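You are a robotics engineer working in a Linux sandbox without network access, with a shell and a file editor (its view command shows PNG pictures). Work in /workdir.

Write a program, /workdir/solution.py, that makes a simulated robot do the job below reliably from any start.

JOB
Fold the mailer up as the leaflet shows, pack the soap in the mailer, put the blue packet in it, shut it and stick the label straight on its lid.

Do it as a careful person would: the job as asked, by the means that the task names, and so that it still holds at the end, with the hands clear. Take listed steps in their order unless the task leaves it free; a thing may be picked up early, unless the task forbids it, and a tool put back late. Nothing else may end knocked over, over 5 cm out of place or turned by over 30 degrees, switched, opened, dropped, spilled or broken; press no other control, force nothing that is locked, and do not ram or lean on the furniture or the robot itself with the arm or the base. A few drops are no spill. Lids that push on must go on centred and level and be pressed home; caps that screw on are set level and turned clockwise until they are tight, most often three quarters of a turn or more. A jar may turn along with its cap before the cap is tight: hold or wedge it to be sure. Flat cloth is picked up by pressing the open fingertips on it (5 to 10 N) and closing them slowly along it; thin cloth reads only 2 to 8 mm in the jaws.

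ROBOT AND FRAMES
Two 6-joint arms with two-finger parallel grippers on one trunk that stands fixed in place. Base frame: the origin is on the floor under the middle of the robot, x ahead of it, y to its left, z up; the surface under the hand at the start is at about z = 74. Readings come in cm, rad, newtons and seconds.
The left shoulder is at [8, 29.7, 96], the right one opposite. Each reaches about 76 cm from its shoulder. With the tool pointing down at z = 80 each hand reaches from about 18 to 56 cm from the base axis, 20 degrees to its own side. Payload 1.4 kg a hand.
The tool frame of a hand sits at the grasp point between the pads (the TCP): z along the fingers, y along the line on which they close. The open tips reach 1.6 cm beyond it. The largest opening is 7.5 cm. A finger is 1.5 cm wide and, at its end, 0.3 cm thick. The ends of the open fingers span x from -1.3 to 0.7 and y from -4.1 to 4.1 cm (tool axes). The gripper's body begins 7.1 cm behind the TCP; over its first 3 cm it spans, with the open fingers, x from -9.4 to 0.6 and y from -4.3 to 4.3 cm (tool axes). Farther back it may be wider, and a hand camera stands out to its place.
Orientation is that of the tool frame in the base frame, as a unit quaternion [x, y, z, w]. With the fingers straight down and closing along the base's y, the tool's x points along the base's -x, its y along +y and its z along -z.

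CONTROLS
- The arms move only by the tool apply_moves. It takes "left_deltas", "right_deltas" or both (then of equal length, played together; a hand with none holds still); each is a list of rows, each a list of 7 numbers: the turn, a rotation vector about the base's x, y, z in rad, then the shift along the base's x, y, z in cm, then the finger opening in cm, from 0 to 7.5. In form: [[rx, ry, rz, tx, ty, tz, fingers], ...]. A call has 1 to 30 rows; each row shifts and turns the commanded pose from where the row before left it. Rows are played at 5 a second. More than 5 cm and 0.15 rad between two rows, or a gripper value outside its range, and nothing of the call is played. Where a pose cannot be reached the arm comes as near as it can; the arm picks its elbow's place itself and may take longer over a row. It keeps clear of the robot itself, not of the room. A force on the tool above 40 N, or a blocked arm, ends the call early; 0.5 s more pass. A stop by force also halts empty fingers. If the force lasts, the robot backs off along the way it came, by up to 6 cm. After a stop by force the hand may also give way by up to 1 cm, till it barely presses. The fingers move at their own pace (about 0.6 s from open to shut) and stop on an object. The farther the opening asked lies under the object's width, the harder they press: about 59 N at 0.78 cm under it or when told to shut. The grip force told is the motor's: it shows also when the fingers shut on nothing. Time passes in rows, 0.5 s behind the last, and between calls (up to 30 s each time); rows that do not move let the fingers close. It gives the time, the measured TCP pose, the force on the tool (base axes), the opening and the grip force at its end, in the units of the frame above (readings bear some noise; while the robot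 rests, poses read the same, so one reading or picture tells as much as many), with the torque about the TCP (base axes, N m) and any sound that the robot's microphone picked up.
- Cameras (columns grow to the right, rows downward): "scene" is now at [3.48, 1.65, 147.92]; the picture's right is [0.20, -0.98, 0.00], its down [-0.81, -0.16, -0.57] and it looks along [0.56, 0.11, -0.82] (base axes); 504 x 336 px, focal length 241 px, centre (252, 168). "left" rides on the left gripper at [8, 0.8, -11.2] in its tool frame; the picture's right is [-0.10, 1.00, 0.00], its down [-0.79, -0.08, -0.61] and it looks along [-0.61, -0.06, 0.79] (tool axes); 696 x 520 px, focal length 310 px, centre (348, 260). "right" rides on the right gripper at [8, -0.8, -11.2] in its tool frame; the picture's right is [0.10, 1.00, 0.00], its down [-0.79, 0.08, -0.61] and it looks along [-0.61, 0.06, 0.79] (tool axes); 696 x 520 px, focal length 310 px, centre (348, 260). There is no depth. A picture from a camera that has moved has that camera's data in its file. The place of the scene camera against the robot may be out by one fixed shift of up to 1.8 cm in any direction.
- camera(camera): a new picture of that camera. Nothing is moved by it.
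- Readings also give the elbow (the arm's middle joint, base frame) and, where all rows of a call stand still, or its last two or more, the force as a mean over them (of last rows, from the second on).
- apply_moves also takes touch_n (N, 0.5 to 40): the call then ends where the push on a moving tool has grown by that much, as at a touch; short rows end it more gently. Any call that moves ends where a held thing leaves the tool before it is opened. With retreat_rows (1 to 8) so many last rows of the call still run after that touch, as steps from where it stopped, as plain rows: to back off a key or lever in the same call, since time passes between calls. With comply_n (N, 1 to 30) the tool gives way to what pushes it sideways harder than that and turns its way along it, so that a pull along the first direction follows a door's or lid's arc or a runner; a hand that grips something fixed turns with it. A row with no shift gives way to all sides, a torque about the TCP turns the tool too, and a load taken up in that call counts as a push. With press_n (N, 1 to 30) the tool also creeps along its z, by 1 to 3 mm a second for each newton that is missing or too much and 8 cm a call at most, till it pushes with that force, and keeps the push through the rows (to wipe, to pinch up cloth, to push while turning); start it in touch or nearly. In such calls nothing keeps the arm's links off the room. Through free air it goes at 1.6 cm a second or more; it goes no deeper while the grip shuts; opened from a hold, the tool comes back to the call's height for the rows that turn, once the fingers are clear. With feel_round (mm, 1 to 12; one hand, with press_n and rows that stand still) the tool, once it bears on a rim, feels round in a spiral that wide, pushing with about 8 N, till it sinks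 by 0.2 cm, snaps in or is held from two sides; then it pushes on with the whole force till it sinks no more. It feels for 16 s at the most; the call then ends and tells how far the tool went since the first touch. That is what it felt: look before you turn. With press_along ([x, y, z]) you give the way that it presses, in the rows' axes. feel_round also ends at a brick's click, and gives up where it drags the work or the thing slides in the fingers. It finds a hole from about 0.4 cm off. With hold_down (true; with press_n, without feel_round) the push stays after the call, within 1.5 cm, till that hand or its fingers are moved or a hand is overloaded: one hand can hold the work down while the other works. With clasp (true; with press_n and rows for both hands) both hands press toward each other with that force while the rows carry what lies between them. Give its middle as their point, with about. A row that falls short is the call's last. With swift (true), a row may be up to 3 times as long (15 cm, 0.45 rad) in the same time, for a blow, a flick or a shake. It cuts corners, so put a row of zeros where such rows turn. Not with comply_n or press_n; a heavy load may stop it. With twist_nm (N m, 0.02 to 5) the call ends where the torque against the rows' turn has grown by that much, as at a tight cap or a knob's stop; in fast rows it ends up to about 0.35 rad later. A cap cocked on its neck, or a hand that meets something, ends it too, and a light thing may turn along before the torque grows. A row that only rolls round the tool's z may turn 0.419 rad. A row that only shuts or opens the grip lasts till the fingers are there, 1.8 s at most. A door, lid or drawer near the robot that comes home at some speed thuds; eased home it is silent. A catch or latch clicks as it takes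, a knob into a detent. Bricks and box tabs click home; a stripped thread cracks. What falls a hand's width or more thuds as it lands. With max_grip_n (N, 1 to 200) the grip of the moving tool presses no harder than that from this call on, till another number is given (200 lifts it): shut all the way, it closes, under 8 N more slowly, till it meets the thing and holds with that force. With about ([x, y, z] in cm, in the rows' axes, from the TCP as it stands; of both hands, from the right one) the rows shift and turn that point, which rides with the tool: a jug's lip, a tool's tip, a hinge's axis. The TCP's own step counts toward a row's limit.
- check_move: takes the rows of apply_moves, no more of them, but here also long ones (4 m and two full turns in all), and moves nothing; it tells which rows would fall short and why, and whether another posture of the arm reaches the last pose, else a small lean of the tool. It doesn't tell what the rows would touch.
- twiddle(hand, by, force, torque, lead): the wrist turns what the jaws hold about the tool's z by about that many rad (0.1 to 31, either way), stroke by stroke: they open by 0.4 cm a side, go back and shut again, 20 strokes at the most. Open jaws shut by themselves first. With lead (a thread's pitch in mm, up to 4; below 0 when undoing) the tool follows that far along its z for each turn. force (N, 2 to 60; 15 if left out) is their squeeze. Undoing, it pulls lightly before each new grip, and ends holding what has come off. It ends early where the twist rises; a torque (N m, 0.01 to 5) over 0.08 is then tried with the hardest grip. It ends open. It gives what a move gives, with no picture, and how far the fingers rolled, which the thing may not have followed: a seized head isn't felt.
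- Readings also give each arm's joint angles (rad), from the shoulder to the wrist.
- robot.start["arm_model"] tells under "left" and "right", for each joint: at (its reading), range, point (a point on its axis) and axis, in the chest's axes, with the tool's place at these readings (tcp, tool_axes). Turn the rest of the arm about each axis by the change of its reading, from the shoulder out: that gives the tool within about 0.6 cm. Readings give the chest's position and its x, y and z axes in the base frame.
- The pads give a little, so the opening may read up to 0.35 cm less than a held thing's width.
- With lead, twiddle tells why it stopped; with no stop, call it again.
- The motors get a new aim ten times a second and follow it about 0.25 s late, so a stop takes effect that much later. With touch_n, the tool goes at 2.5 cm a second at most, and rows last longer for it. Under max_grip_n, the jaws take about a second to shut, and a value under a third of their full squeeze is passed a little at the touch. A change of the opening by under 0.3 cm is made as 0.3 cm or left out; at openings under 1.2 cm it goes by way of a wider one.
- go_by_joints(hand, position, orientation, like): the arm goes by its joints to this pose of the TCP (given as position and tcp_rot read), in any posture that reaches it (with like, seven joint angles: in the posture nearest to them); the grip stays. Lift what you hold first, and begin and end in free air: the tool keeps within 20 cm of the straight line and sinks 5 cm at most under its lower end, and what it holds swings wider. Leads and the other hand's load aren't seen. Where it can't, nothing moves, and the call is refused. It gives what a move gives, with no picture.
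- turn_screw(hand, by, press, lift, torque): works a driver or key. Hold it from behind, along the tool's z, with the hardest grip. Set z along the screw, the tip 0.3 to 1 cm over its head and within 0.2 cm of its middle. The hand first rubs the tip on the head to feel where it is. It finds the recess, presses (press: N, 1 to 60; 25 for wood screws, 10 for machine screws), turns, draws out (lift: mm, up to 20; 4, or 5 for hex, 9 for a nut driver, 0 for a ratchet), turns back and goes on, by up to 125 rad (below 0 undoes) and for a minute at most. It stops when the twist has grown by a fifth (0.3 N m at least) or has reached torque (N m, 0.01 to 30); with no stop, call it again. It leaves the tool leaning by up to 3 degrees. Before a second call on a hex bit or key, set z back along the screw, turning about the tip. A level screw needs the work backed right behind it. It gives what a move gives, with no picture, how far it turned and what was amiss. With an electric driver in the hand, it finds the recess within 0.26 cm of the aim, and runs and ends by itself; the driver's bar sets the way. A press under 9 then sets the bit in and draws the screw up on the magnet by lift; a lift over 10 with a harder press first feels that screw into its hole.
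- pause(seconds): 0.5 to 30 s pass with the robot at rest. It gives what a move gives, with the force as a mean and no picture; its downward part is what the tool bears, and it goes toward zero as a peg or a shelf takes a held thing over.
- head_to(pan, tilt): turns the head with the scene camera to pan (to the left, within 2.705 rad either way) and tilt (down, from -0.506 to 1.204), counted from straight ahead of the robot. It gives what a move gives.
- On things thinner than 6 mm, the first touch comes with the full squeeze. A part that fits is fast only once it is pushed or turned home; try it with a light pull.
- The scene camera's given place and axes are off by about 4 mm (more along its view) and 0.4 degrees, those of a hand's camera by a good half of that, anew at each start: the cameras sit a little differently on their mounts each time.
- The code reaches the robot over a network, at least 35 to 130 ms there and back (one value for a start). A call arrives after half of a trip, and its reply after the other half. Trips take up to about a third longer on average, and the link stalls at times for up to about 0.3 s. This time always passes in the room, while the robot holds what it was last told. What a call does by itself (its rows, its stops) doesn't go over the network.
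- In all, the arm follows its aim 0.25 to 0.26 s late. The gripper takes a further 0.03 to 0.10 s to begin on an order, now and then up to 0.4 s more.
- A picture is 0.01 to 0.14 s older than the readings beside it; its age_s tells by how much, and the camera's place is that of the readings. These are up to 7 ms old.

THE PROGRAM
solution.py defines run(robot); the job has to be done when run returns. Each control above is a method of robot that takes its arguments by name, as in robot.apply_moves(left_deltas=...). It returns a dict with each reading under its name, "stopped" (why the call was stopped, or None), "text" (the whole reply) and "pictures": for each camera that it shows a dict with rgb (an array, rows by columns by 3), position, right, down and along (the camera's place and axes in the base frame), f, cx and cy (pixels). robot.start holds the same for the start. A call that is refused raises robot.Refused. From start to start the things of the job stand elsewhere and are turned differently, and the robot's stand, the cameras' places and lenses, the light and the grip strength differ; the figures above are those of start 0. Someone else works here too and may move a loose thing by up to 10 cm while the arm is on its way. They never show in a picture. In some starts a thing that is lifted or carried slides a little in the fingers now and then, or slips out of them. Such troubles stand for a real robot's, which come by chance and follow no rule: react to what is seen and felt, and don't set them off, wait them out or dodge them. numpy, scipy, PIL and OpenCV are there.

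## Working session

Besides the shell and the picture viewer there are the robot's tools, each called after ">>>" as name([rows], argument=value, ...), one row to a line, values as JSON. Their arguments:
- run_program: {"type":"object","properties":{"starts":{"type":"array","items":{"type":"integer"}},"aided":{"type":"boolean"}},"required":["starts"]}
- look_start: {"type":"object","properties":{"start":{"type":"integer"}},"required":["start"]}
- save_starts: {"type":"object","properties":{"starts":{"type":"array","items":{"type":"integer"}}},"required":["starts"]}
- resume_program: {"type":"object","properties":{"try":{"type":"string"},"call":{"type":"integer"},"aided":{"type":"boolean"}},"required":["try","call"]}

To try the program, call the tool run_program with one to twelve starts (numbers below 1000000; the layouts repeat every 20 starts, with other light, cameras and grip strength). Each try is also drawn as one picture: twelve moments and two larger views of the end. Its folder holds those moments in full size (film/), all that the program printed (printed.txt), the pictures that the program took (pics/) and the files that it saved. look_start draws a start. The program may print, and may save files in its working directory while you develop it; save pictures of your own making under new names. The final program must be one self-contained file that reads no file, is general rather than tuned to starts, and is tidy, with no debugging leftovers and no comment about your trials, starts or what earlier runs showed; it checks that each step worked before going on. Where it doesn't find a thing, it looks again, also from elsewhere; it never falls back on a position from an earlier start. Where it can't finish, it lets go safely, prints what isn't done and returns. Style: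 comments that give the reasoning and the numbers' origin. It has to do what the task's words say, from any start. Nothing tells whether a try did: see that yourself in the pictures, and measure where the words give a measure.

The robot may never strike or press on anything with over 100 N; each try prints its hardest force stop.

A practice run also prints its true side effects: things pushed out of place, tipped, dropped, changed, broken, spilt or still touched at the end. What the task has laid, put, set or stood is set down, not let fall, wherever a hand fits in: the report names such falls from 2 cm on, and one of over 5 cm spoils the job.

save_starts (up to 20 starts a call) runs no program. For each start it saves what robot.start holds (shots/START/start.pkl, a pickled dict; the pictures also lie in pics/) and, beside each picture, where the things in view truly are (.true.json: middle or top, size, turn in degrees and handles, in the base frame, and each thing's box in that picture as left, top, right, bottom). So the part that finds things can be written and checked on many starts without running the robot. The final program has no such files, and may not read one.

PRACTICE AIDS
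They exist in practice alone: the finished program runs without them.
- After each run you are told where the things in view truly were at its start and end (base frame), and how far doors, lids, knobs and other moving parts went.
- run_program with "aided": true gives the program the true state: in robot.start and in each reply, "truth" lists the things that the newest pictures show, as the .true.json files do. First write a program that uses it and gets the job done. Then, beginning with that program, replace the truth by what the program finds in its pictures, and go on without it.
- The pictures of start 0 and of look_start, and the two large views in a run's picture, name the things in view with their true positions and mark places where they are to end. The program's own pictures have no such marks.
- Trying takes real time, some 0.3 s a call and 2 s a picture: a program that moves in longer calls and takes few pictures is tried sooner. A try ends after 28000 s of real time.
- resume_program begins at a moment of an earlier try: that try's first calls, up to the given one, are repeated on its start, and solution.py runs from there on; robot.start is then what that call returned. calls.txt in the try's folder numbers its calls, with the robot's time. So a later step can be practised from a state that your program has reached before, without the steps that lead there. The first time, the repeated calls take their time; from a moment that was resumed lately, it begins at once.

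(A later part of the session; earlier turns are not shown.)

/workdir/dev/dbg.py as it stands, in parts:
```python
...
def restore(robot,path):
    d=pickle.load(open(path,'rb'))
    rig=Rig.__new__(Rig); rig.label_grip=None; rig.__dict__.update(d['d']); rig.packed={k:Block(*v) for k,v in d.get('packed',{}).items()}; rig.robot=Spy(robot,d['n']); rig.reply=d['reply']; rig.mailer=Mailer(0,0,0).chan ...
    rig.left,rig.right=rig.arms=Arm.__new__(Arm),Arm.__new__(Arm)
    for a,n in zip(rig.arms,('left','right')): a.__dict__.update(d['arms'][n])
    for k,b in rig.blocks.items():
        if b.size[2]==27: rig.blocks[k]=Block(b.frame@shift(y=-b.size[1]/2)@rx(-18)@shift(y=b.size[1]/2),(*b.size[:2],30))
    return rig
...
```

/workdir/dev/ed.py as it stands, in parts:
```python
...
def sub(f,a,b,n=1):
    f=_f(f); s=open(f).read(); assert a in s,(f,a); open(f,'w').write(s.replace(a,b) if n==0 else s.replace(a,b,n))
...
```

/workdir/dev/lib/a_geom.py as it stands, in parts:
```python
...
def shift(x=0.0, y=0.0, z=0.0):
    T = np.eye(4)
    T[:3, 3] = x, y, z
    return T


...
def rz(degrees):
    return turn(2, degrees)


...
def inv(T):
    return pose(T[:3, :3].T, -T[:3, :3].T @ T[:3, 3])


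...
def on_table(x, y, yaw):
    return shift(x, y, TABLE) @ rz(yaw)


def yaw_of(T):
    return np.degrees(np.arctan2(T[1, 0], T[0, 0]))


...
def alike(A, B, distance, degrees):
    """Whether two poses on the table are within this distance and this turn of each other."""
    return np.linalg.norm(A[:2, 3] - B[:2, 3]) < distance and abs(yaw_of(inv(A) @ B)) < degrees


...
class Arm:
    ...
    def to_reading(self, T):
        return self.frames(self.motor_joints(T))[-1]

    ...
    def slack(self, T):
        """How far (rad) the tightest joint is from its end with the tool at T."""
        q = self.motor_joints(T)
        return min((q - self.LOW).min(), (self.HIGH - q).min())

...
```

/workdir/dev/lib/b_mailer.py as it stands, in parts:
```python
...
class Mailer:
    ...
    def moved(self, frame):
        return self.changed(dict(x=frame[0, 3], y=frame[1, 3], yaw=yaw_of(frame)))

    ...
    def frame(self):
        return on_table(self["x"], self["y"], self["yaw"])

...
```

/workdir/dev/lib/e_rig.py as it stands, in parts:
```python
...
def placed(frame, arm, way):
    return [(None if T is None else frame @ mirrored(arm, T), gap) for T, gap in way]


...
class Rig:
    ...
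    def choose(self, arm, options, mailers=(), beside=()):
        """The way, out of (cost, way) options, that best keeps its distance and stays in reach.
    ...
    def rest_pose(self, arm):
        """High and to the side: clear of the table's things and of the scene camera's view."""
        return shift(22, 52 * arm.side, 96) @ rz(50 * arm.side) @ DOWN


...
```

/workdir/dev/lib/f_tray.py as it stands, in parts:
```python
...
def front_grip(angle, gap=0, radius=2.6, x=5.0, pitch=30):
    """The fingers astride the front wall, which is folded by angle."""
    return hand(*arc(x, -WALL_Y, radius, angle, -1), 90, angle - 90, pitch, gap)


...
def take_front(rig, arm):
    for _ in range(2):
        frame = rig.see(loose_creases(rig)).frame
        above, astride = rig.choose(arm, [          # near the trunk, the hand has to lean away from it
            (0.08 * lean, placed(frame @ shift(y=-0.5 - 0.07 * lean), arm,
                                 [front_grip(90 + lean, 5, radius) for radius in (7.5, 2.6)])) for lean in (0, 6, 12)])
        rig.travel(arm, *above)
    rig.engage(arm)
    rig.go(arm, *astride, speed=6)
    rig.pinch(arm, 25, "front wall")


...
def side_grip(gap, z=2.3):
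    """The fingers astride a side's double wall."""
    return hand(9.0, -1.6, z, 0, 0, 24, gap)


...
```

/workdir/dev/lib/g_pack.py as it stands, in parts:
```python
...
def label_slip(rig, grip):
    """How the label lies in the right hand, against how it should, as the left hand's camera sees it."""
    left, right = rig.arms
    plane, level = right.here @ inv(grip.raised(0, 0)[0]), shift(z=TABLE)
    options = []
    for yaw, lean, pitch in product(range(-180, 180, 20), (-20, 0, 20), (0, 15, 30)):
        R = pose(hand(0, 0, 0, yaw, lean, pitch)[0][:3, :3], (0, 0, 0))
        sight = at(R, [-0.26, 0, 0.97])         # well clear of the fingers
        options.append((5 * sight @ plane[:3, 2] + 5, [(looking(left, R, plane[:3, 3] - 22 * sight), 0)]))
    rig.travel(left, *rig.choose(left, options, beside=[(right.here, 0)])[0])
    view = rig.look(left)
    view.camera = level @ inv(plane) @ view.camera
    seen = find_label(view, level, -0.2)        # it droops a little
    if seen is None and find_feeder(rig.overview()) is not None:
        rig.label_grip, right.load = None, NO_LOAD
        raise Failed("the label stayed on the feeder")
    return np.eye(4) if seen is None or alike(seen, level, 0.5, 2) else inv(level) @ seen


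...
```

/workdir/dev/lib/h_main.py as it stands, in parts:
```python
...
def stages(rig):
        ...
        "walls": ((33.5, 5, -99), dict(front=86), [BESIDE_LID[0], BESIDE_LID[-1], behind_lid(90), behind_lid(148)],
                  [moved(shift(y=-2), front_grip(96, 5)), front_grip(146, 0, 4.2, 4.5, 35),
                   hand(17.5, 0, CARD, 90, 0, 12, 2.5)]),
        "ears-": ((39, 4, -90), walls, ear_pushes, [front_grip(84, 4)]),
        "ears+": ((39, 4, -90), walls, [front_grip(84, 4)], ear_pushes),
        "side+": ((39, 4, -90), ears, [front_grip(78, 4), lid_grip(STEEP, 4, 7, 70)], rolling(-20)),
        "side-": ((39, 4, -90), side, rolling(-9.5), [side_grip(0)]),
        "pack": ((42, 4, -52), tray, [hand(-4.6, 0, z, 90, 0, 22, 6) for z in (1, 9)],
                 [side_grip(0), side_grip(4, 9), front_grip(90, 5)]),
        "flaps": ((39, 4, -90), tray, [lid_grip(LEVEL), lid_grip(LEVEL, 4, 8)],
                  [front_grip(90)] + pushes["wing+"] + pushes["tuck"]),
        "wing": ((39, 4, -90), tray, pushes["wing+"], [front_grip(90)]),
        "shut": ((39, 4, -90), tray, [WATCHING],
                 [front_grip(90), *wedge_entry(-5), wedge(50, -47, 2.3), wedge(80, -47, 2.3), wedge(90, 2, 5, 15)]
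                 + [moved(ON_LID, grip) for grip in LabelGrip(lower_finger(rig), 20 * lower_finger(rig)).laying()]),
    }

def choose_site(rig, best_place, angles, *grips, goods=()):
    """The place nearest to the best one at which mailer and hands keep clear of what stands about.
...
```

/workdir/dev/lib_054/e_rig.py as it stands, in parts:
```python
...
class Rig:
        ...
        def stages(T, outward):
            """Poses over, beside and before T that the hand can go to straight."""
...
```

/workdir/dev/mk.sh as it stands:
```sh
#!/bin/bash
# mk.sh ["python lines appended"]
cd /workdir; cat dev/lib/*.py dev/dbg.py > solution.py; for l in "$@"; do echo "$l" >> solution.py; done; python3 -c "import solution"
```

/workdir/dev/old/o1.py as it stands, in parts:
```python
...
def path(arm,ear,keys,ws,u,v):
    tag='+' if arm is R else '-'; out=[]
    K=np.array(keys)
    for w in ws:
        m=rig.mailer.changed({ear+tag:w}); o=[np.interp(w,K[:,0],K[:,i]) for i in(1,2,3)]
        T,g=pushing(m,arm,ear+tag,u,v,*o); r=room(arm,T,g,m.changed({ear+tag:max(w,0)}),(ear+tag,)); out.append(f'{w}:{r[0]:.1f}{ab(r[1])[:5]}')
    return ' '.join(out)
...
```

```bash
cd /workdir; cat dev/lib/e_rig.py
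```

```text
# --------------------------------------------------------------------------- moving

def hand(x, y, z, yaw=0, lean=0, pitch=0, gap=0, tip=0.0, finger=0, up=0.0):
    """A (pose, gap) for the right hand that has a point of its fingers at x, y, z.

    Unturned, it points down, closes along x and has its camera toward -y. lean tilts the wrist
    along the closing line and pitch toward the camera. The point lies tip along the fingertips'
    edge and up over it: midway between the pads, or on that of finger +1 or -1.
    """
    T = shift(x, y, z) @ rz(yaw) @ ry(lean) @ rx(pitch) @ rz(90) @ DOWN
    return T @ shift(-tip, finger * gap / 2, up - TIP), gap


def moved(T, grip):
    return T @ grip[0], grip[1]


def drawn_back(grip, distance):
    return grip[0] @ shift(z=-distance), grip[1]


def mirrored(arm, T):
    """Poses are written for the right hand; the left takes their mirror image."""
    return T if arm.side < 0 else np.diag([-1, 1, 1, 1]) @ T @ np.diag([1, -1, 1, 1])


def placed(frame, arm, way):
    return [(None if T is None else frame @ mirrored(arm, T), gap) for T, gap in way]


STAY = (None, None)
DETOURS = ((0, 0, 6), (0, 7, 3), (-5, 0, 5), (0, 0, 14), (0, 12, 10), (-7, 8, 8), (0, 0, 21), (0, 20, 6),
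           (-4, 14, 18), (-12, 0, 14), (0, 12, 0), (6, 8, 0))       # ahead, outward and up
LEVEL_DETOURS = tuple(product((-15, -12.5, -10, -5, 0), (0, 8, 16, 24, 32)))
MORE_DETOURS = tuple(product((-15, -10, -5, 0), (-8, 0, 8, 16), (2, 9, 16)))
PANS = (0.1, 0.5, -0.35)    # the head's usual turn, and those for another look


class Rig:
    """The robot, moved and read in true (calibrated) coordinates."""

    def __init__(self, robot):
        self.robot = robot
        self.left, self.right = Arm("left", robot.start), Arm("right", robot.start)
        self.arms = self.left, self.right
        self.reply = robot.start
        self.scene_fix = np.eye(4)
        self.pan = None
        self.mailer = None          # the latest estimate of its state
        self.clicks = 0             # how many have been heard
        self.blocks = {}            # other things to keep clear of
        self.table = None           # the outline of the table top
        self.packed = {}            # the goods that are in the mailer, in its frame
        self.label_grip = None      # how the right hand holds the label, while it does
        self.sites = {}             # where the mailer is to lie for each stage

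    def note(self, reply):
        self.reply = reply
        self.clicks += reply["text"].count("click")
        for arm in self.arms:
            arm.take_reading(reply)
        return reply

    def steps(self, ways, speed):
        """For each arm, the (reading, gap) that it is to have after each row.

        The arms pass their (pose, gap) waypoints in step; None keeps what went before. speed is
        in cm a second; a hand turns 3 degrees in the time that it goes 1 cm.
        """
        steps = {arm: [] for arm in ways}
        last = {arm: (arm.command, arm.gap_command) for arm in ways}
        for k in range(max(map(len, ways.values()))):
            legs, count = {}, 1
            for arm, way in ways.items():
                T, gap = way[k] if k < len(way) else (None, None)
                A, B = last[arm][0], last[arm][0] if T is None else arm.to_reading(T)
                last[arm] = B, last[arm][1] if gap is None else float(gap)
                legs[arm] = A, B
                d, w = map(np.linalg.norm, step_between(A, B))
                count = max(count, int(np.ceil(max(d / min(speed / 5, 4.0),
                                                   w / min(np.radians(3 * speed / 5), 0.13)))))
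            for arm, (A, B) in legs.items():
                steps[arm] += [(blend(A, B, (i + 1) / count), last[arm][1]) for i in range(count)]
        return steps

    def follow(self, ways, speed=10.0, **options):
        """Play the waypoints. Returns why the robot stopped early, or None."""
        steps = self.steps(ways, speed)
        while any(steps.values()):
            for arm, ahead in steps.items():
                starts = [arm.command] + [T for T, _ in ahead]
                options[arm.name + "_deltas"] = [
                    [*np.concatenate(step_between(A, B)[::-1]).tolist(), gap]
                    for A, (B, gap) in zip(starts, ahead[:30])]
            stopped = self.note(self.robot.apply_moves(**options))["stopped"]
            row = re.search(r"row (\d+)", stopped or "")
            played = max(int(row[1]), 1) if row else 30
            for arm in self.arms:
                if stopped and arm not in steps:        # a stop makes both hands aim at where they are
                    steps[arm] = [(arm.command, arm.gap_command)] * len(steps[self.other(arm)])
            for arm, ahead in steps.items():
                arm.command, arm.gap_command = ahead[:played][-1]
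                steps[arm] = ahead[played:]
                if stopped:
                    if steps[arm]:
                        steps[arm].insert(0, (blend(arm.reading, arm.command, 0.6), arm.gap_command))
                    arm.command = arm.reading.copy()
            # Card that slides off a pushing finger is reported as a held thing that got away.
            if stopped and "left the tool" not in stopped:
                return stopped
        return None

    def go(self, arm, T=None, gap=None, speed=10.0, **options):
        return self.follow({arm: [(T, gap)]}, speed, **options)

    def feel(self, arm, T, force, speed):
        """Go toward T until the hand meets something. Returns whether it did.

        The joints' friction can pass for a touch, so only a second stop at the same place counts.
        """
        last = None
        for _ in range(8):
            if not self.go(arm, T, speed=speed, touch_n=force):
                return False
            if last is not None and np.linalg.norm(arm.reading[:3, 3] - last) < 0.15:
                break
            last = arm.reading[:3, 3]
        return True

    def push(self, arm, way, speed=8.0):
        """Follow the waypoints against a load, aiming ahead by what the soft wrist gives sideways."""
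        for T, gap in way:
            for _ in range(4):
                give = at(inv(arm.here) @ arm.aim, FINGERTIP)[:2]
                if self.go(arm, T @ shift(*np.clip(give, -4, 4)), gap, speed):      # 4 cm are about 18 N
                    raise Failed(f"the {arm.name} hand was stopped")
                short = np.linalg.norm(at(arm.here, FINGERTIP) - at(T, FINGERTIP))
                if short < 0.6:
                    break
            if short > 1.5:
                return False
        return True

    def settle(self, arm, T, within=0.08):
        """In free air: take out what friction and sag leave between the aim and the tool."""
        for _ in range(3):
            if np.linalg.norm(at(arm.here, FINGERTIP) - at(T, FINGERTIP)) < within:
                break
            arm.command = blend(arm.command, arm.reading, 0.7)
            self.go(arm, T)

    def swing(self, arm, T, gap=None, start=None):
        """Waypoints to T along which the joints turn evenly, and so stay within their ranges."""
        a = arm.joints(arm.command) if start is None else arm.motor_joints(start)
        b = arm.motor_joints(T)
        count = int(np.abs((b - a) * [1.2, 1.2, 1, 1, 1, 0.8]).max() / 0.1) + 1
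        return [(arm.to_true(arm.frames(a + (b - a) * (k + 1) / count)[-1]), gap)
                for k in range(count)]

    def other(self, arm):
        return self.right if arm is self.left else self.left

    def gaps(self, arm, balls, mailer=None, others=None):
        """name -> each ball's distance from that part of the room.

        mailer and others (the other arm's balls) stand in for how these are now.
        """
        other, mailer = self.other(arm), mailer or self.mailer
        if others is None:
            others = arm_balls(other, other.here, other.gap)
        gaps = {name: block.gaps(balls) for name, block in self.blocks.items()}
        gaps["table"] = balls[:, 2] - balls[:, 3] - TABLE
        # The robot holds a hand back when it comes within about 2 cm of the robot's own parts.
        gaps["trunk"] = TRUNK.gaps(balls) - 2.0
        gaps["arm"] = ball_gaps(balls, others) - 2.0
        if mailer is not None:
            gaps.update(panel_gaps(mailer, balls))
        return gaps

    def choose(self, arm, options, mailers=(), beside=()):
        """The way, out of (cost, way) options, that best keeps its distance and stays in reach.

        mailers are the mailer's states along the way (or, for one pose, while the hand stays
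        there), and beside is the other arm's way. The fingertips are meant to touch.
        """
        other = self.other(arm)
        others = np.vstack([arm_balls(other, T, gap) for T, gap in beside or [(self.rest_pose(other), 0)]])
        mailers = list(mailers) or [self.mailer]
        best, chosen = -np.inf, None
        for cost, way in sorted(options, key=lambda option: option[0]):
            room = min([2.0] + [10 * arm.slack(T) - 0.8 for T, _ in way])
            for k in range(max(len(way), len(mailers))):
                if room - cost <= best:
                    break
                balls = arm_balls(arm, *way[min(k, len(way) - 1)])
                for name, gap in self.gaps(arm, balls, mailers[min(k, len(mailers) - 1)], others).items():
                    allowance = TOUCHING if name in PANELS or name == "table" else -0.8 * (name in self.blocks)
                    room = min(room, (gap + allowance).min())
            if room - cost > best and room > -0.6:
                best, chosen = room - cost, way
        if chosen is None:
            raise Failed(f"no room for the {arm.name} hand")
        return chosen

    def over_table(self, points):
        """How far the outermost of the points is within the table's edge."""
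        return min(cv2.pointPolygonTest(self.table, (float(x), float(y)), True) for x, y, _ in points)

    def clearance(self, arm, balls):
        return min(gap.min() for gap in self.gaps(arm, balls).values())

    def route(self, arm, goal, gap, detours=DETOURS):
        """Waypoints of a short way to goal that keeps clear of everything known."""
        start, gaps = arm.aim, {arm.gap} if len(arm.load) else {gap, arm.gap_command}

        def balls(T):
            return np.vstack([arm_balls(arm, T, g) for g in gaps] + [as_balls(at(T, arm.load))])

        for name, room in self.gaps(arm, arm_balls(arm, goal, gap)).items():
            if room.min() < -0.7:
                raise Failed(f"the {name} is in the {arm.name} hand's way")
        ends = [(T[:3, 3], self.clearance(arm, balls(T))) for T in (start, goal)]

        def shortfall(T):
            """By how much the hand is too near to something: 2 cm are wanted, but less near the ends."""
            wanted = min([2.0] + [room - 0.2 + 0.15 * np.linalg.norm(T[:3, 3] - p) for p, room in ends])
            return wanted - self.clearance(arm, balls(T))

        def leg(A, B):
            """The waypoints, and the worst shortfall along them."""
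            way = self.swing(arm, B, gap, A)
            last, worst = A, 0.0
            for T, _ in way:
                last, worst = T, max(worst, shortfall(blend(last, T, 0.5)), shortfall(T))
                if worst > 1:
                    break
            return way, worst

        # The shortest path by poses round the ends and the middle; a leg is checked once it is on it.
        poses = [shift(x, y * arm.side, z) @ blend(start, goal, t) for t in (0, 0.5, 1) for x, y, z in detours]
        poses += [shift(x, y * arm.side) @ goal for x, y in LEVEL_DETOURS if len(arm.load)]
        poses = [start, goal] + [T for T in poses + [self.rest_pose(arm)]
                                 if arm.slack(T) > 0.02 and shortfall(T) < 1]
        places = np.array([T[:3, 3] for T in poses])
        lengths, legs = cdist(places, places) + 2, {}
        if len(arm.load):       # what is carried is kept low and well over the table, in case it slips
            lengths += [8 * max(p[2] - places[:2, 2].max(), 5 - self.over_table([p]), 0) for p in places]
        while True:
            total, before = dijkstra(lengths, indices=0, return_predecessors=True)
            if np.isinf(total[1]):
                if detours is DETOURS:
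                    return self.route(arm, goal, gap, DETOURS + MORE_DETOURS)
                raise Failed(f"no free way for the {arm.name} hand")
            path = [(before[1], 1)]
            while path[0][0]:
                path.insert(0, (before[path[0][0]], path[0][0]))
            if all(pair in legs for pair in path):
                return [waypoint for pair in path for waypoint in legs[pair]]
            for a, b in set(path) - set(legs):
                legs[a, b], worst = leg(poses[a], poses[b])
                lengths[a, b] += 50 * worst if worst <= 1 else np.inf

    def travel(self, arm, T, gap=None, speed=22.0):
        """Go through free air to T."""
        if arm.slack(T) < 0:
            raise Failed(f"a place is out of the {arm.name} hand's reach")
        gap = arm.gap_command if gap is None else gap
        try:
            way = self.route(arm, T, gap)
        except Failed:
            other = self.other(arm)
            if other.anchor is not None:
                raise
            self.follow({other: self.route(other, self.rest_pose(other), other.gap_command)}, speed)
            way = self.route(arm, T, gap)
        if self.follow({arm: way}, speed):
            raise Failed(f"the {arm.name} hand was stopped on its way")
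        if np.linalg.norm(arm.command[:3, 3] - arm.reading[:3, 3]) > 0.4:
            # Pressing, and rows that fall short, shift the robot's own count of the command.
            arm.command = arm.reading.copy()
            self.go(arm, T)

    def work_frame(self, arm):
        return self.mailer.frame if arm.anchor is None else arm.anchor

    def engage(self, arm):
        """From now on the hand is at work on the mailer as it now lies."""
        arm.anchor = self.mailer.frame

    def approach(self, arm, grip):
        """Travel to a pose given in the mailer's frame."""
        self.travel(arm, *placed(self.mailer.frame, arm, [grip])[0])

    def move(self, arm, way, speed=6.0, **options):
        """Play waypoints given in the mailer's frame."""
        if self.follow({arm: placed(self.work_frame(arm), arm, way)}, speed, **options):
            raise Failed(f"the {arm.name} hand was stopped")

    def pinch(self, arm, force, what):
        """Shut the fingers on card."""
        self.move(arm, [(None, 0)] * 5, max_grip_n=force)
        if arm.gap < CARD / 2:
            raise Failed(f"the {what} was missed")

    def carry(self, arm, grip, site):
        """Take the mailer to a site by the hand that grips it."""
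        other, mailer = self.other(arm), self.mailer.moved(site @ inv(arm.anchor) @ self.mailer.frame)
        gaps = self.gaps(other, arm_balls(other, other.here, other.gap), mailer,
                         arm_balls(arm, *placed(site, arm, [grip])[0]))
        if min(gap.min() for gap in gaps.values()) < 1:
            self.rest(other)
        self.mailer, arm.anchor = mailer, site
        self.move(arm, [grip], 8)
        if arm.gap < CARD / 2:
            raise Failed("the mailer slipped out of the fingers")

    def fingertip(self, arm, tip=0.0, finger=0):
        """Where a fingertip is, in the terms of hand()."""
        return at(mirrored(arm, inv(self.work_frame(arm)) @ arm.here), [tip, -finger * arm.gap / 2, TIP])

    def press(self, arm, force):
        """Press straight down, and go on pressing while the other hand works. The arm gives 1 cm under 20 to 60 N."""
        for _ in range(12):
            if arm.force[2] > force - 2:
                break
            if self.follow({arm: [(shift(z=(arm.force[2] - force - 3) / 70) @ arm.aim, None), STAY]}, 1):
                raise Failed(f"the {arm.name} hand was stopped as it pressed")
        self.engage(arm)

    def lift_off(self, arm, height=3.0):
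        self.go(arm, shift(z=height) @ arm.aim)
        arm.command, arm.anchor = arm.reading.copy(), None

    def rest(self, arm):
        if not alike(arm.here, self.rest_pose(arm), 4, 15):
            self.travel(arm, self.rest_pose(arm))

    def wait(self, seconds=0.5):
        self.note(self.robot.pause(seconds=seconds))

    def view(self, picture, camera):
        view = View(picture, camera, self.mailer.frame[:3, 3] if self.mailer else (40, 0, TABLE))
        if self.table is not None:
            view.keep_to(self.table)
        return view

    def look(self, arm):
        picture = self.robot.camera(camera=arm.name)["pictures"][arm.name]
        reading = camera_pose(picture) @ inv(arm.mount)
        view = self.view(picture, arm.camera_at(reading))
        view.reading = reading
        return view

    def overview(self, pan=PANS[0]):
        if pan != self.pan:
            self.note(self.robot.head_to(pan=pan, tilt=1.05))
            self.pan = pan
        picture = self.robot.camera(camera="scene")["pictures"]["scene"]
        return self.view(picture, camera_pose(picture) @ self.scene_fix)

    def expect(self, angles):
        self.mailer = self.mailer.changed(angles)

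    def views(self):
        """Pictures of the mailer, from the head and from each hand that has it before its camera."""
        views = [self.overview()]
        for arm in self.arms:
            x, y, z = at(inv(arm.camera_at(arm.reading)), self.mailer.frame[:3, 3])
            # A hand that presses hard bends its camera off the place that is read.
            if np.hypot(x, y) < 1.1 * z < 50 and np.linalg.norm(arm.force) < 15:
                views.append(self.look(arm))
        return views

    def see(self, loose=(), guesses=({},)):
        """Look where the mailer is now, and how the creases named in loose stand.

        guesses are the ways in which it may differ from what is expected; the best fit counts.
        """
        spreads = {"x": 1.0, "y": 1.0, "yaw": 4.0, **dict.fromkeys(loose, 6.0)}
        views = self.views()
        fits = [fit_mailer(views, self.mailer.changed(guess), spreads) for guess in guesses]
        if min(misfit(views[0], fit) for fit in fits) > 0.06:       # it may have been moved
            fits += [fit_mailer(views, search_mailer(views[0], self.mailer.changed(guess)), spreads)
                     for guess in guesses]
        # The first guess is the likeliest; another has to fit better by 3 square cm.
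        best = fits[np.argmax([agreement(views, fit) + 3 * (k % len(guesses) == 0) for k, fit in enumerate(fits)])]
        if misfit(views[0], best) > 0.25:
            raise Failed("the mailer does not look as it should")
        self.mailer = best
        return best

    def rest_pose(self, arm):
        """High and to the side: clear of the table's things and of the scene camera's view."""
        return shift(22, 52 * arm.side, 96) @ rz(50 * arm.side) @ DOWN


# --------------------------------------------------------------------------- calibration

def looking(arm, R, eye):
    """The tool's pose, turned as R, that has its camera at eye."""
    return shift(*eye - at(R, arm.mount[:3, 3])) @ R


def calibration_poses(arm, target, count):
    """Tool poses whose camera looks at the target, with wrist postures as unlike as can be."""
    rng = np.random.default_rng(0)
    options = []
    for _ in range(1500):
        R = rz(rng.uniform(-180, 180)) @ rx(rng.uniform(-35, 35)) @ ry(rng.uniform(-35, 25)) @ DOWN
        sight = R[:3, :3] @ unit([-0.4, 0, 0.92])       # the middle of what the fingers leave free
        T = looking(arm, R, target - rng.uniform(22, 32) * sight)
        hand = at(T, [[0, 0, 0], [10, 0, -12], [-9, 0, -8], [-4, 0, -20]])
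        # Over the label feeder, and short of the leaflet that stands behind the blank.
        if T[2, 3] > TABLE + 11 and hand[:, 0].max() < 54 and hand[:, 0].min() > 20 \
                and sight[2] < -0.65 and arm.slack(T) > 0.2:
            options.append(T)
    if len(options) < count:
        raise Failed("the mailer lies out of the hands' reach")
    postures = np.array([arm.joints(T) * [1.5, 1, 1, 1.5, 1.5, 0.7] for T in options])
    chosen = [int(np.argmax([T[2, 3] - 10 * T[2, 2] for T in options]))]
    while len(chosen) < count:
        chosen.append(int(np.linalg.norm(postures[:, None] - postures[chosen], axis=2).min(1).argmax()))
    return [options[k] for k in sorted(chosen, key=lambda k: postures[k, 5])]


def fit_errors(arms, shots, mailer):
    """Fit the arms' errors and the blank's place to camera poses measured against the blank.

    Each shot is (arm, tool reading, camera pose in the blank's frame, weights). Returns the
    blank and how badly each shot fits.
    """
    def unpack(v):
        errors = {arm: v[3 + 15 * k:18 + 15 * k] * Arm.SPREAD for k, arm in enumerate(arms)}
        return errors, Mailer(mailer["x"] + 3 * v[0], mailer["y"] + 3 * v[1], mailer["yaw"] + 3 * v[2])

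    def misses(v):
        errors, blank = unpack(v)
        rows = []
        for arm, reading, camera, weights in shots:
            d, w = step_between(np.eye(4), inv(blank.frame @ camera) @ arm.camera_at(reading, errors[arm]))
            rows.append(weights @ np.r_[d, np.degrees(w)])
        return np.array(rows)

    v = np.concatenate([np.zeros(3)] + [arm.error / Arm.SPREAD for arm in arms])
    v = least_squares(lambda v: np.r_[misses(v).ravel(), v], v, max_nfev=5).x
    errors, blank = unpack(v)
    for arm in arms:
        arm.error = errors[arm]
    return blank, np.sqrt((misses(v) ** 2).mean(1))


def sight_blank(rig):
    """A view from the head, and the flat blank as that view has it."""
    for pan in PANS:
        scene = rig.overview(pan)
        scene.keep_to(table_outline(scene))
        blank = find_blank(scene)
        if blank is not None:
            return scene, fit_mailer([scene], blank, dict(x=1, y=1, yaw=3))
    raise Failed("no flat mailer is in sight")


def calibrate(rig):
    """Find the flat blank and use it as a target to learn where hands and cameras truly are."""
    rig.scene_fix = np.eye(4)
    for arm in rig.arms:
        arm.error = np.zeros(15)
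    rig.follow({arm: rig.swing(arm, rig.rest_pose(arm), 0) for arm in rig.arms}, 22)
    scene, first = sight_blank(rig)
    blank, shots = first, []
    for arm in rig.arms:
        for T in calibration_poses(arm, at(blank.frame, [0, 4, 0]), 7):
            rig.follow({arm: rig.swing(arm, T) + [STAY] * 2}, 22)
            view = rig.look(arm)
            weights = locate_camera(view, blank, (40, 25, 12, 5, 3))
            if weights is not None:
                shots.append((arm, view.reading, inv(blank.frame) @ view.camera, weights))
                if sum(shot[0] is arm for shot in shots) == 1:
                    blank, _ = fit_errors(rig.arms, shots, blank)
        rig.follow({arm: rig.swing(arm, rig.rest_pose(arm))}, 22)
    if not alike(sight_blank(rig)[1].frame, first.frame, 0.3, 1):
        raise Failed("the blank was moved during the calibration")
    blank, misses = fit_errors(rig.arms, shots, blank)
    while misses.max() > 3:         # three times what the arm's own scatter explains
        del shots[misses.argmax()]
        blank, misses = fit_errors(rig.arms, shots, blank)
    if any(sum(shot[0] is arm for shot in shots) < 4 for arm in rig.arms):
        raise Failed("the hands' cameras did not see the blank well")
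    told = scene.camera
    locate_camera(scene, blank, (8, 4, 3))
    rig.scene_fix = inv(told) @ scene.camera
    return blank
```

```bash
cd /workdir; cat > /tmp/t2.py <<'E'
import sys; sys.path.insert(0,'/workdir/dev'); sys.path.insert(0,'/workdir')
from vv import *
class Rb: start={}; Refused=Exception
rig=restore(Rb,'runs/082_start104/keep_10.pkl'); arm=rig.right
rig.left.command=rig.left.reading=rig.left.to_reading(rig.rest_pose(rig.left))
for site in((45.1,5.9,-46),(42,4,-52)):
    rig.mailer=rig.mailer.moved(on_table(*site)); frame=rig.mailer.frame; print(site)
    for lean in(-6,0,6):
      for pitch in (20,30,40):
        print('  ',lean,pitch,[round(arm.slack(T),2) for T,g in placed(frame@shift(y=-.5-.07*lean),arm,[front_grip(90+lean,5,r,pitch=pitch) for r in(7.5,6.5,2.6)])])
E
python3 /tmp/t2.py; ls runs | tail -20
```

```text
(45.1, 5.9, -46)
   -6 20 [np.float64(0.35), np.float64(0.35), np.float64(0.36)]
   -6 30 [np.float64(0.26), np.float64(0.26), np.float64(0.26)]
   -6 40 [np.float64(0.14), np.float64(0.14), np.float64(0.14)]
   0 20 [np.float64(0.24), np.float64(0.27), np.float64(0.36)]
   0 30 [np.float64(0.12), np.float64(0.16), np.float64(0.27)]
   0 40 [np.float64(-0.05), np.float64(-0.02), np.float64(0.1)]
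   6 20 [np.float64(-0.05), np.float64(-0.0), np.float64(0.16)]
   6 30 [np.float64(-0.28), np.float64(-0.19), np.float64(0.02)]
   6 40 [np.float64(-0.4), np.float64(-0.37), np.float64(-0.26)]
(42, 4, -52)
   -6 20 [np.float64(0.49), np.float64(0.49), np.float64(0.49)]
   -6 30 [np.float64(0.39), np.float64(0.39), np.float64(0.39)]
   -6 40 [np.float64(0.28), np.float64(0.28), np.float64(0.28)]
   0 20 [np.float64(0.46), np.float64(0.49), np.float64(0.49)]
   0 30 [np.float64(0.4), np.float64(0.4), np.float64(0.4)]
   0 40 [np.float64(0.29), np.float64(0.29), np.float64(0.29)]
   6 20 [np.float64(0.26), np.float64(0.29), np.float64(0.42)]
   6 30 [np.float64(0.2), np.float64(0.24), np.float64(0.37)]
   6 40 [np.float64(0.12), np.float64(0.15), np.float64(0.28)]
089_start123
089_start131
089_start132
089_start133
090_start132
091_start132
092_start132
093_start132
094_start200
094_start201
094_start202
094_start203
094_start204
094_start205
094_start206
094_start207
094_start208
094_start209
094_start210
094_start211
```

```bash
cd /workdir; cat dev/dbg.py; grep -il "slip" runs/08*/printed.txt | head -40
```

```text
# ======== DEBUG ========
import pickle, os, time, sys, traceback
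np.set_printoptions(precision=2,suppress=True,linewidth=220)
TIPS=False; DRY=False; RESUME=None; UNTIL=99; LAST={}; SEEN=set(); PATCH=None
def log(*a):
    a=[round(float(x),2) if isinstance(x,(float,np.floating)) else x for x in a]
    if DRY: return print(*a) if '!!' in str(a[0]) or DRY>1 else None
    with open('log.txt','a') as f: print(*a,file=f)
TN={'front wall':'front','back wall':'back','lid':'lid','tuck flap':'tuck'}
for _s,_t in(('right','+'),('left','-')):
    for _a,_b in(('front ear','front ear'),('back ear','back ear'),('lid wing','wing'),('outer wall','side'),('wall top','rim'),('inner wall','inner')): TN[_s+' '+_a]=_b+_t
def truth(reply):
    o={}; piv={}
    for t in reply.get('truth',[]):
        if t['name']=='mailer': o.update(x=t['centre'][0],y=t['centre'][1],yaw=t['yaw'],tilt=t['tilt'],z=round(t['centre'][2]-74.15,2))
        elif t['name'][7:] in TN: o[TN[t['name'][7:]]]=t['now']; piv[TN[t['name'][7:]]]=t['pivot']
    if 'x' in o and len(piv)>3 and o['tilt']<2:
        pl=Mailer(0,0,0).changed({k:o[k] for k in piv}).placements(); A=[[0,0]]; B=[[o['x'],o['y']]]
        for k,p in piv.items():
            par,h,_=PANELS[k]; q=par; ok=True
            while q!='floor': ok&=q in piv; q=PANELS[q][0]
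            if ok: A.append(at(pl[par],h[:3,3]+[0,15.435 if 'wing' in k else 7.8 if 'back ear' in k else -7.8 if 'front ear' in k else 0,0])[:2]); B.append(p[:2])
        A=np.array(A)@[1,1j]; B=np.array(B)@[1,1j]; r=np.sum((B-B.mean())*np.conj(A-A.mean()))+150*np.exp(1j*np.radians(o['yaw'])); r/=abs(r); c=B.mean()-r*A.mean()
        o.update(x=c.real,y=c.imag,yaw=np.degrees(np.angle(r)))
    return o
def ab(k): return k.replace('front ear','fe').replace('back ear','be')
def fmt(st): return ' '.join(f'{ab(k)}={v:.1f}' if k in('x','y','z','yaw') else f'{ab(k)}={v:.0f}' for k,v in sorted(st.items(),key=lambda kv:(kv[0] not in('x','y','yaw'),kv[0])) if abs(v)>(0.25 if k=='z' else 2.5) or k in('x','y'))
def where(skip=('follow','go','move','travel','approach','push','feel','settle','see','views','<listcomp>','look','overview','<lambda>','rep','where','carry','pinch','press','lift_off','rest','choose','wait')):
    f=sys._getframe(1); via=''
    while f.f_code.co_name in skip: via=f.f_code.co_name; f=f.f_back
    return f'{f.f_code.co_name}:{f.f_lineno-f.f_code.co_firstlineno} {via}'
def others(reply):
    return {t['name'].replace('blue ','').replace('label f','f'):(*t['centre'],t['yaw'],t['tilt']) for t in reply.get('truth') or [] if t['name'] in('soap','blue packet','label','label feeder')}
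def changes(L):
    t=truth(L); c={k:v for k,v in t.items() if abs(v-LAST.get(k,0))>(0.35 if k in'xyz' else 1.9)}; LAST.update(c)
    o={k:v for k,v in others(L).items() if np.abs((np.array(v)-LAST.get(k,0))*[1,1,1,.15,.1]).max()>0.35}; LAST.update(o)
    return [f'{ab(k)}={v:.1f}' if k in'xyz' else f'{ab(k)}={v:.0f}' for k,v in c.items()]+[k+'='+','.join(f'{x:g}' for x in v) for k,v in o.items()]
def rep(rig,*arms):
    L=rig.reply; s=''
    if 'push' in where() and not DRY and TIPS:
        s+=' tip'+','.join(f'{x:.1f}' for x in rig.fingertip(arms[0]))+' hold'+','.join(f'{x:.1f}' for x in rig.fingertip(rig.other(arms[0])))
        s+=''.join(' piv'+','.join(f'{x:.1f}' for x in at(inv(arms[0].anchor),t['pivot'])) for t in L.get('truth',[]) if t['name']=='mailer tuck flap')
    for a in arms:
        d,w=step_between(a.command,a.reading); s+=' '+a.name[0].upper()
        if np.abs(d).max()>0.35: s+=' e'+','.join(f'{x:.1f}' for x in d)
        if np.abs(a.force).max()>3.5: s+=' F'+','.join(f'{x:.0f}' for x in a.force)
        if abs(a.gap-a.gap_command)>0.12: s+=f' g{a.gap}'
    log(f"{L.get('time'):.0f} {where()}{s} |",*changes(L))
class Spy:
    def __init__(s,robot,n=0): s._r=robot; s.start=robot.start; s.Refused=robot.Refused; s.n=n; s.cam={}
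    def __getattr__(s,k):
        f=getattr(s._r,k)
        def g(**kw):
            s.n+=1; r=f(**kw)
            if k=='camera': s.cam=r
            for l in r['text'].split('\n'):
                if l and not l.startswith(('left_','right_','left ','right ','time','chest','head','stops so far')) and k!='camera' and 'changed by as much' not in l:
                    key=re.sub(r'[\d.]+','',l)[:60]; log('   TEXT',l[:70] if key in SEEN else l[:260]); SEEN.add(key)
            return r
        return g
def keep(rig,k):
    d={a:b for a,b in rig.__dict__.items() if a not in('robot','left','right','arms','mailer','blocks','reply','packed')}
    pickle.dump(dict(n=rig.robot.n,d=d,packed={k:(b.frame,b.size) for k,b in rig.packed.items()},ms=rig.mailer and rig.mailer.state,blocks={k:(b.frame,b.size) for k,b in rig.blocks.items()},reply={k:v for k,v in rig.reply.items() if k!='pictures'},arms={a.name:dict(a.__dict__) for a in rig.arms}),open(f'keep_{k}.pkl','wb'))
def restore(robot,path):
    d=pickle.load(open(path,'rb'))
    rig=Rig.__new__(Rig); rig.label_grip=None; rig.__dict__.update(d['d']); rig.packed={k:Block(*v) for k,v in d.get('packed',{}).items()}; rig.robot=Spy(robot,d['n']); rig.reply=d['reply']; rig.mailer=Mailer(0,0,0).changed(d['ms']) if d['ms'] else None; rig.blocks={k:Block(*v) for k,v in d['blocks'].items()}
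    rig.left,rig.right=rig.arms=Arm.__new__(Arm),Arm.__new__(Arm)
    for a,n in zip(rig.arms,('left','right')): a.__dict__.update(d['arms'][n])
    for k,b in rig.blocks.items():
        if b.size[2]==27: rig.blocks[k]=Block(b.frame@shift(y=-b.size[1]/2)@rx(-18)@shift(y=b.size[1]/2),(*b.size[:2],30))
    return rig
def near(rig,arm,T,gap,n=3,skip=()):
    g=rig.gaps(arm,arm_balls(arm,T,gap)); B=np.vstack([HAND_BALLS,np.full((10,5),-30)])
    return f'slack {arm.slack(T):.2f} '+' '.join(f"{ab(k)}:{g[k].min():.1f}@{B[g[k].argmin(),0]:.0f},{TIP-B[g[k].argmin(),2]:.0f}" for k in sorted(g,key=lambda k:g[k].min()) [:n+len(skip)] if k not in skip)
_R={k:getattr(Rig,k) for k in('follow','see','look','overview','wait')}
def follow(s,ways,speed=10.0,**o):
    for arm,way in ways.items():
        worst=(9,'')
        for T,g in way:
            if T is None: continue
            g=arm.gap_command if g is None else g
            G=s.gaps(arm,arm_balls(arm,T,g)); G['table']=G['table'][len(HAND_BALLS)-24:]; G['trunk']=G['trunk']+.5; G['arm']=G['arm']+1
            for k in G:
                if k not in PANELS and not(k=='arm' and len(ways)>1): worst=min(worst,(G[k].min(),k))
            worst=min(worst,(10*arm.slack(T),'slack'))
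        if worst[0]<0: log(f'   !! {arm.name} {worst[1]} {worst[0]:.1f}',where())
    r=_R['follow'](s,ways,speed,**o); rep(s,*ways); return r
def wait(s,seconds=.5): _R['wait'](s,seconds); rep(s)
def store(rig,v,tag):
    pickle.dump(dict(png=cv2.imencode('.png',v.rgb.astype(np.uint8))[1],camera=v.camera,f=v.f,cx=v.centre[0]+.5,cy=v.centre[1]+.5,truth=rig.robot.cam.get('truth'),ms=rig.mailer and rig.mailer.state,table=rig.table,where=where(('store','look','overview','see','views','<lambda>'))),open(f'view_{rig.robot.n:03d}_{tag}.pkl','wb'))
    VIEWS.append((v,rig.robot.cam,f'{rig.robot.n}{tag[0]}')); return v
VIEWS=[]
def look(s,arm): return store(s,_R['look'](s,arm),arm.name)
def overview(s,pan=PANS[0]): return store(s,_R['overview'](s,pan),'scene')
def see(s,loose=(),guesses=({},)):
    VIEWS.clear(); t0=time.process_time()
    try: return _R['see'](s,loose,guesses)
    finally:
        pickle.dump(([v[2] for v in VIEWS],list(loose),list(guesses),s.mailer.state,where()),open('sees.pkl','ab'))
        t=truth(VIEWS[0][1]); t['rock']=t.get('tilt',0); m=s.mailer
        keys=['x','y','yaw',*dict.fromkeys([*loose,*(k for g in guesses for k in g)])]
        log(f'   SEE {where()[:-4]}',','.join(v[2] for v in VIEWS),*[f'{ab(k)}={m[k]:.{int(k in "xy")}f}'+(f'({wrap(m[k]-t[k]):+.{int(k in ("x","y","yaw"))}f})' if k in t and 'x' in t else '') for k in keys],f'mis={misfit(VIEWS[0][0],m):.3f} {time.process_time()-t0:.0f}s |',*changes(VIEWS[0][1]))
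for _f in(follow,see,look,overview,wait): setattr(Rig,_f.__name__,_f)
def _found(f):
    def g(view,*a,**k):
        r=f(view,*a,**k); log('   FIND',f.__name__[5:],a[0] if a and isinstance(a[0],str) else '',VIEWS[-1][2] if VIEWS else '',getattr(view,'score',0),None if r is None else np.round([r[0,3],r[1,3],yaw_of(r)],1),'|',*(changes(VIEWS[-1][1]) if VIEWS else ())); return r
    return g
def attempt(rig,name,step):
    k=[n for n,_ in STEPS].index(name)
    for t in range(1 if DRY else TRIES):
        if not DRY: keep(rig,f'{k}'+'bcdefg'[:t][-1:])
        log(f'STEP {k} {name} call {rig.robot.n} t={rig.reply["time"]:.0f} real={time.time()-T0:.0f}')
        try:
            step(rig); log('DONE',fmt({a:b for a,b in LAST.items() if np.isscalar(b)})); return True
        except (Failed,rig.robot.Refused) as why:
            log('!! TROUBLE',k,why,[f'{f.name}' for f in traceback.extract_tb(sys.exc_info()[2])[1:]],fmt({a:b for a,b in LAST.items() if np.isscalar(b)}))
            let_go(rig)
    return False
TRIES=3; T0=time.time()
def run(robot):
    global find_goods,find_label,find_feeder,T0
    T0=time.time(); find_goods,find_label,find_feeder=map(_found,(find_goods,find_label,find_feeder))
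    try:
        global RESUME
        if isinstance(RESUME,list):
            def far(f):
                r=pickle.load(open(f,'rb'))['reply']; return sum(np.abs(np.array(r[k])-robot.start[k]).sum() for k in('left_position','right_position'))+.3*abs(r['time']-robot.start['time'])
            RESUME=min(RESUME,key=far); log('RESUME',RESUME,far(RESUME))
        rig=restore(robot,RESUME) if RESUME else Rig(Spy(robot)); k0=int(re.search(r'keep_(\d+)',RESUME)[1]) if RESUME else 0
        if PATCH: PATCH(rig)
        for k,(name,step) in enumerate(STEPS):
            if k0<=k<=UNTIL:
                if not attempt(rig,name,step): return log('GAVE UP')
                if k==0: log('SITES',*[f'{n}={T[0,3]:.0f},{T[1,3]:.0f},{yaw_of(T):.0f}' for n,T in rig.sites.items()]); log('BLOCKS',*[f'{n}={b.frame[0,3]:.0f},{b.frame[1,3]:.0f},{yaw_of(b.frame):.0f}/'+'x'.join(f'{x:.0f}' for x in b.size) for n,b in rig.blocks.items()])
                if k==UNTIL: keep(rig,k+1); log('UNTIL call',rig.robot.n)
        log('END',rig.reply['time'],'real',round(time.time()-T0))
    except Exception: log('!! CRASH',''.join(traceback.format_exc().splitlines(True)[-8:]))
```

```bash
cd /workdir; for d in runs/08[2-9]_start*; do l=$(grep -a "FIND label" $d/log.txt 2>/dev/null | grep -a " [0-9]*l " | tail -1); [ -n "$l" ] && echo "$(basename $d) $l"; done | cut -c1-200; grep -a "label lies" runs/094*/printed.txt; grep -n "def find_label" -A40 dev/lib/d_things.py
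```

```text
082_start100    FIND label  530l 0.75 [-0.4 -0.   1. ] |
082_start101    FIND label  521l 0.76 [0.1 0.1 2.5] |
082_start102    FIND label  501l 0.73 [-0.4 -0.5  0. ] |
082_start103    FIND label  502l 0.71 [ 0.3 -0.6  1. ] |
082_start104    FIND label  467l 0.57 [ 0.1 -0.1  2.5] |
082_start105    FIND label  522l 0.73 [ 0.2 -0.3  1.5] |
082_start108    FIND label  555l 0.71 [ 0.3 -0.4  2.5] |
082_start110    FIND label  554l 0.74 [-0.2 -0.3  0. ] |
082_start112    FIND label  534l 0.6 [-0.1  0.1  6. ] |
082_start116    FIND label  519l 0.7 [ 0.1 -0.3  2. ] |
089_start106    FIND label  547l 0.66 [-0.6 -0.6  2.5] |
089_start107    FIND label  493l 0.73 [ 0.1 -0.3  2. ] |
089_start109    FIND label  553l 0.72 [-0.1 -0.3  1.5] |
089_start114    FIND label  524l 0.7 [-0.3 -0.   3. ] |
089_start115    FIND label  522l 0.67 [-0.7 -0.1  3.5] |
089_start117    FIND label  533l 0.74 [-0.  -0.6 -1.5] |
089_start118    FIND label  528l 0.75 [-0.3 -0.2  0. ] |
089_start119    FIND label  533l 0.73 [-0.  -0.4  0. ] |
089_start123    FIND label  505l 0.7 [-0.1 -0.3  3. ] |
089_start131    FIND label  539l 0.73 [0.3 0.1 0. ] |
089_start132    FIND label  588l 0.74 [ 0.1 -0.3  0. ] |
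089_start133    FIND label  503l 0.72 [0.5 0.3 3. ] |
runs/094_start200/printed.txt:The label lies 0.1 cm from its place, turned by 0.0 degrees.
runs/094_start201/printed.txt:The label lies 0.5 cm from its place, turned by 2.5 degrees.
runs/094_start202/printed.txt:The label lies 0.3 cm from its place, turned by 4.5 degrees.
runs/094_start203/printed.txt:The label lies 0.4 cm from its place, turned by 3.5 degrees.
runs/094_start205/printed.txt:The label lies 0.3 cm from its place, turned by 3.0 degrees.
runs/094_start206/printed.txt:The label lies 0.6 cm from its place, turned by 2.0 degrees.
runs/094_start207/printed.txt:The label lies 0.2 cm from its place, turned by 3.0 degrees.
runs/094_start208/printed.txt:The label lies 0.1 cm from its place, turned by 3.0 degrees.
runs/094_start209/printed.txt:The label lies 0.2 cm from its place, turned by 3.0 degrees.
runs/094_start210/printed.txt:The label lies 0.3 cm from its place, turned by 1.0 degrees.
runs/094_start211/printed.txt:The label lies 0.2 cm from its place, turned by 1.0 degrees.
68:def find_label(view, near, height):
69-    """The pose, at table height, of the label that lies at the given height near a known pose."""
70-    def votes(grid):
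71-        # It is the brightest thing about: split halfway between it and what lies round it.
72-        light = view.top_view(np.exp(view.light) * ~(view.table | view.card), grid, TABLE + height)
73-        return np.clip(4 * light / max(np.percentile(light, 98), 1.0) - 2.6, -1, 1)
74-
75-    score, place = find_rectangle(votes, LABEL, Grid(near[:2, 3], (10, 10), 0.2), yaw_of(near) + np.arange(-30, 31, 5))
76-    return place if score > 0.5 else None
77-
78-
79-def table_outline(view):
80-    """The outline of the table top, as far as it is in view."""
81-    top = cv2.morphologyEx(view.top_view(view.table, TABLE_MAP, TABLE), cv2.MORPH_OPEN, np.ones((7, 7)))
82-    return cv2.convexHull(TABLE_MAP.xy[top > 0.5].astype(np.float32))[:, 0]
83-
84-
85-def find_clutter(view, mailer, known):
86-    """Blocks round whatever else is on the table."""
87-    hidden = view.cover(mailer)
88-    for block in known:
89-        hidden[view.within(block.corners())] = 1
90-    other = view.top_view(~view.table & (cv2.dilate(hidden, np.ones((7, 7))) == 0), TABLE_MAP, TABLE)
91-    other = cv2.morphologyEx(other * TABLE_MAP.draw(table_outline(view)), cv2.MORPH_OPEN, np.ones((7, 7)))
92-    count, parts = cv2.connectedComponents((other > 0.5).astype(np.uint8))
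93-    pale = view.top_view(view.pale, TABLE_MAP, TABLE)
94-    blocks = []
95-    for part in range(1, count):
96-        hull = cv2.convexHull(TABLE_MAP.xy[parts == part].astype(np.float32))
97-        corners = cv2.approxPolyDP(hull, 0.6, True)[:, 0]
98-        # A tall thing's image leans away from the camera; its foot is the side toward the robot.
99-        foot = min(np.roll(corners, -1, 0) - corners, key=lambda side: side[1])
100-        turned = rz(np.degrees(np.arctan2(foot[1], foot[0])))
101-        p = TABLE_MAP.xy[parts == part] @ turned[:2, :2]
102-        near, depth = p[:, 1].min(), np.ptp(p[:, 1])
103-        lean, height = 0, 6                                     # folded washing and the like
104-        if pale[parts == part].mean() > 0.5 and np.ptp(p[:, 0]) > 20:
105-            lean, height, p = 18, 30, p[p[:, 1] < near + 2.5]   # the leaflet, no wider than its foot
106-        frame = turned @ shift((p[:, 0].min() + p[:, 0].max()) / 2, near, TABLE) @ rx(-lean) @ shift(y=depth / 2)
107-        blocks.append(Block(frame, (np.ptp(p[:, 0]), depth, height)))
108-    return blocks
```

```bash
cd /workdir; cat dev/ed.py; python3 - <<'E'
import sys; sys.path.insert(0,'dev')
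from ed import *
sub('g_',"    return np.eye(4) if seen is None or alike(seen, level, 0.5, 2) else inv(level) @ seen\n",
"    # The grip itself is surer than a look from the other arm, so only a clear slip is believed.\n    return np.eye(4) if seen is None or alike(seen, level, 0.9, 7) else inv(level) @ seen\n")
sub('f_',"""        above, astride = rig.choose(arm, [          # near the trunk, the hand has to lean away from it
            (0.08 * lean, placed(frame @ shift(y=-0.5 - 0.07 * lean), arm,
                                 [front_grip(90 + lean, 5, radius) for radius in (7.5, 2.6)])) for lean in (0, 6, 12)])
""","""        # Near the trunk the hand has to lean away from it, and at arm's length toward it.
        above, astride = rig.choose(arm, [
            (0.08 * abs(lean), placed(frame @ shift(y=-0.5 - 0.07 * max(lean, 0)), arm,
                                      [front_grip(90 + lean, 5, radius) for radius in (7.5, 2.6)]))
            for lean in (-6, 0, 6, 12)])
""")
sub('h_',"[side_grip(0), side_grip(4, 9), front_grip(90, 5)]","[side_grip(0), side_grip(4, 9), front_grip(90, 5), front_grip(84, 5, 7.5)]")
E
dev/mk.sh; cat > /tmp/t3.py <<'E'
import sys,glob; sys.path.insert(0,'/workdir/dev'); sys.path.insert(0,'/workdir')
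from vv import *
class Rb: start={}; Refused=Exception
for d in sorted(glob.glob('runs/08[29]_start*/keep_10.pkl')):
    rig=restore(Rb,d); arm=rig.right
    rig.left.command=rig.left.reading=rig.left.to_reading(rig.rest_pose(rig.left))
    site=choose_site(rig,*stages(rig)['pack']); out=[]
    for dx,dy,dw in ((0,0,0),(1,0,3),(1,1,4),(-1,-1,-4)):
        frame=shift(dx,dy)@site@rz(dw); rig.mailer=rig.mailer.moved(frame)
        opts=[(0.08*abs(lean),placed(frame@shift(y=-0.5-0.07*max(lean,0)),arm,[front_grip(90+lean,5,r) for r in(7.5,2.6)])) for lean in(-6,0,6,12)]
        try:
            w=rig.choose(arm,opts); k=[o[1] is w for o in opts].index(True); out.append(f'{(-6,0,6,12)[k]}/{min(arm.slack(T) for T,_ in w):.2f}')
        except Failed: out.append('FAIL')
    print(d[5:17],np.round(site[:2,3]),round(yaw_of(site)),*out)
E
python3 /tmp/t3.py
```

```text
L='/workdir/dev/lib/'
import glob
def _f(f): return glob.glob(L+f+'*.py')[0] if '/' not in f else f
def sub(f,a,b,n=1):
    f=_f(f); s=open(f).read(); assert a in s,(f,a); open(f,'w').write(s.replace(a,b) if n==0 else s.replace(a,b,n))
def between(f,a,b,new):
    """replace from marker a up to (not including) marker b (None: end)"""
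    f=_f(f); s=open(f).read(); i=s.index(a); j=len(s) if b is None else s.index(b,i+1); open(f,'w').write(s[:i]+new+s[j:])
082_start100 [42.  4.] -52 0/0.32 0/0.24 0/0.24 0/0.40
082_start101 [42.  4.] -52 0/0.33 0/0.25 0/0.25 0/0.41
082_start102 [42.  4.] -52 0/0.38 0/0.30 0/0.27 0/0.46
082_start103 [42.  4.] -52 0/0.29 0/0.21 0/0.21 0/0.37
082_start104 [45.  6.] -48 0/0.18 -6/0.22 -6/0.22 0/0.32
082_start105 [42.  4.] -52 0/0.27 0/0.19 0/0.19 0/0.35
082_start108 [42.  4.] -52 0/0.33 0/0.25 0/0.25 0/0.41
082_start110 [42.  4.] -52 0/0.37 0/0.29 0/0.29 0/0.45
082_start112 [42.  4.] -52 0/0.38 0/0.30 0/0.30 0/0.46
082_start116 [42.  4.] -52 0/0.28 0/0.20 0/0.20 0/0.36
089_start106 [42.  4.] -52 0/0.32 0/0.25 0/0.25 0/0.40
089_start107 [41.  6.] -52 0/0.41 0/0.33 0/0.33 0/0.49
089_start109 [42.  4.] -52 0/0.24 0/0.17 0/0.17 0/0.32
089_start114 [42.  4.] -52 0/0.30 0/0.22 0/0.22 0/0.38
089_start115 [42.  4.] -52 0/0.37 0/0.29 0/0.29 0/0.45
089_start117 [42.  8.] -52 0/0.48 0/0.40 0/0.37 0/0.57
089_start118 [42.  4.] -52 0/0.32 0/0.24 0/0.24 0/0.40
089_start119 [42.  4.] -52 0/0.40 0/0.33 0/0.33 0/0.48
089_start123 [42.  4.] -52 0/0.28 0/0.21 0/0.21 0/0.36
089_start131 [42.  4.] -52 0/0.31 0/0.23 0/0.23 0/0.39
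089_start132 [42.  4.] -52 0/0.37 0/0.30 0/0.30 0/0.45
089_start133 [42.  4.] -52 0/0.37 0/0.29 0/0.29 0/0.45
```

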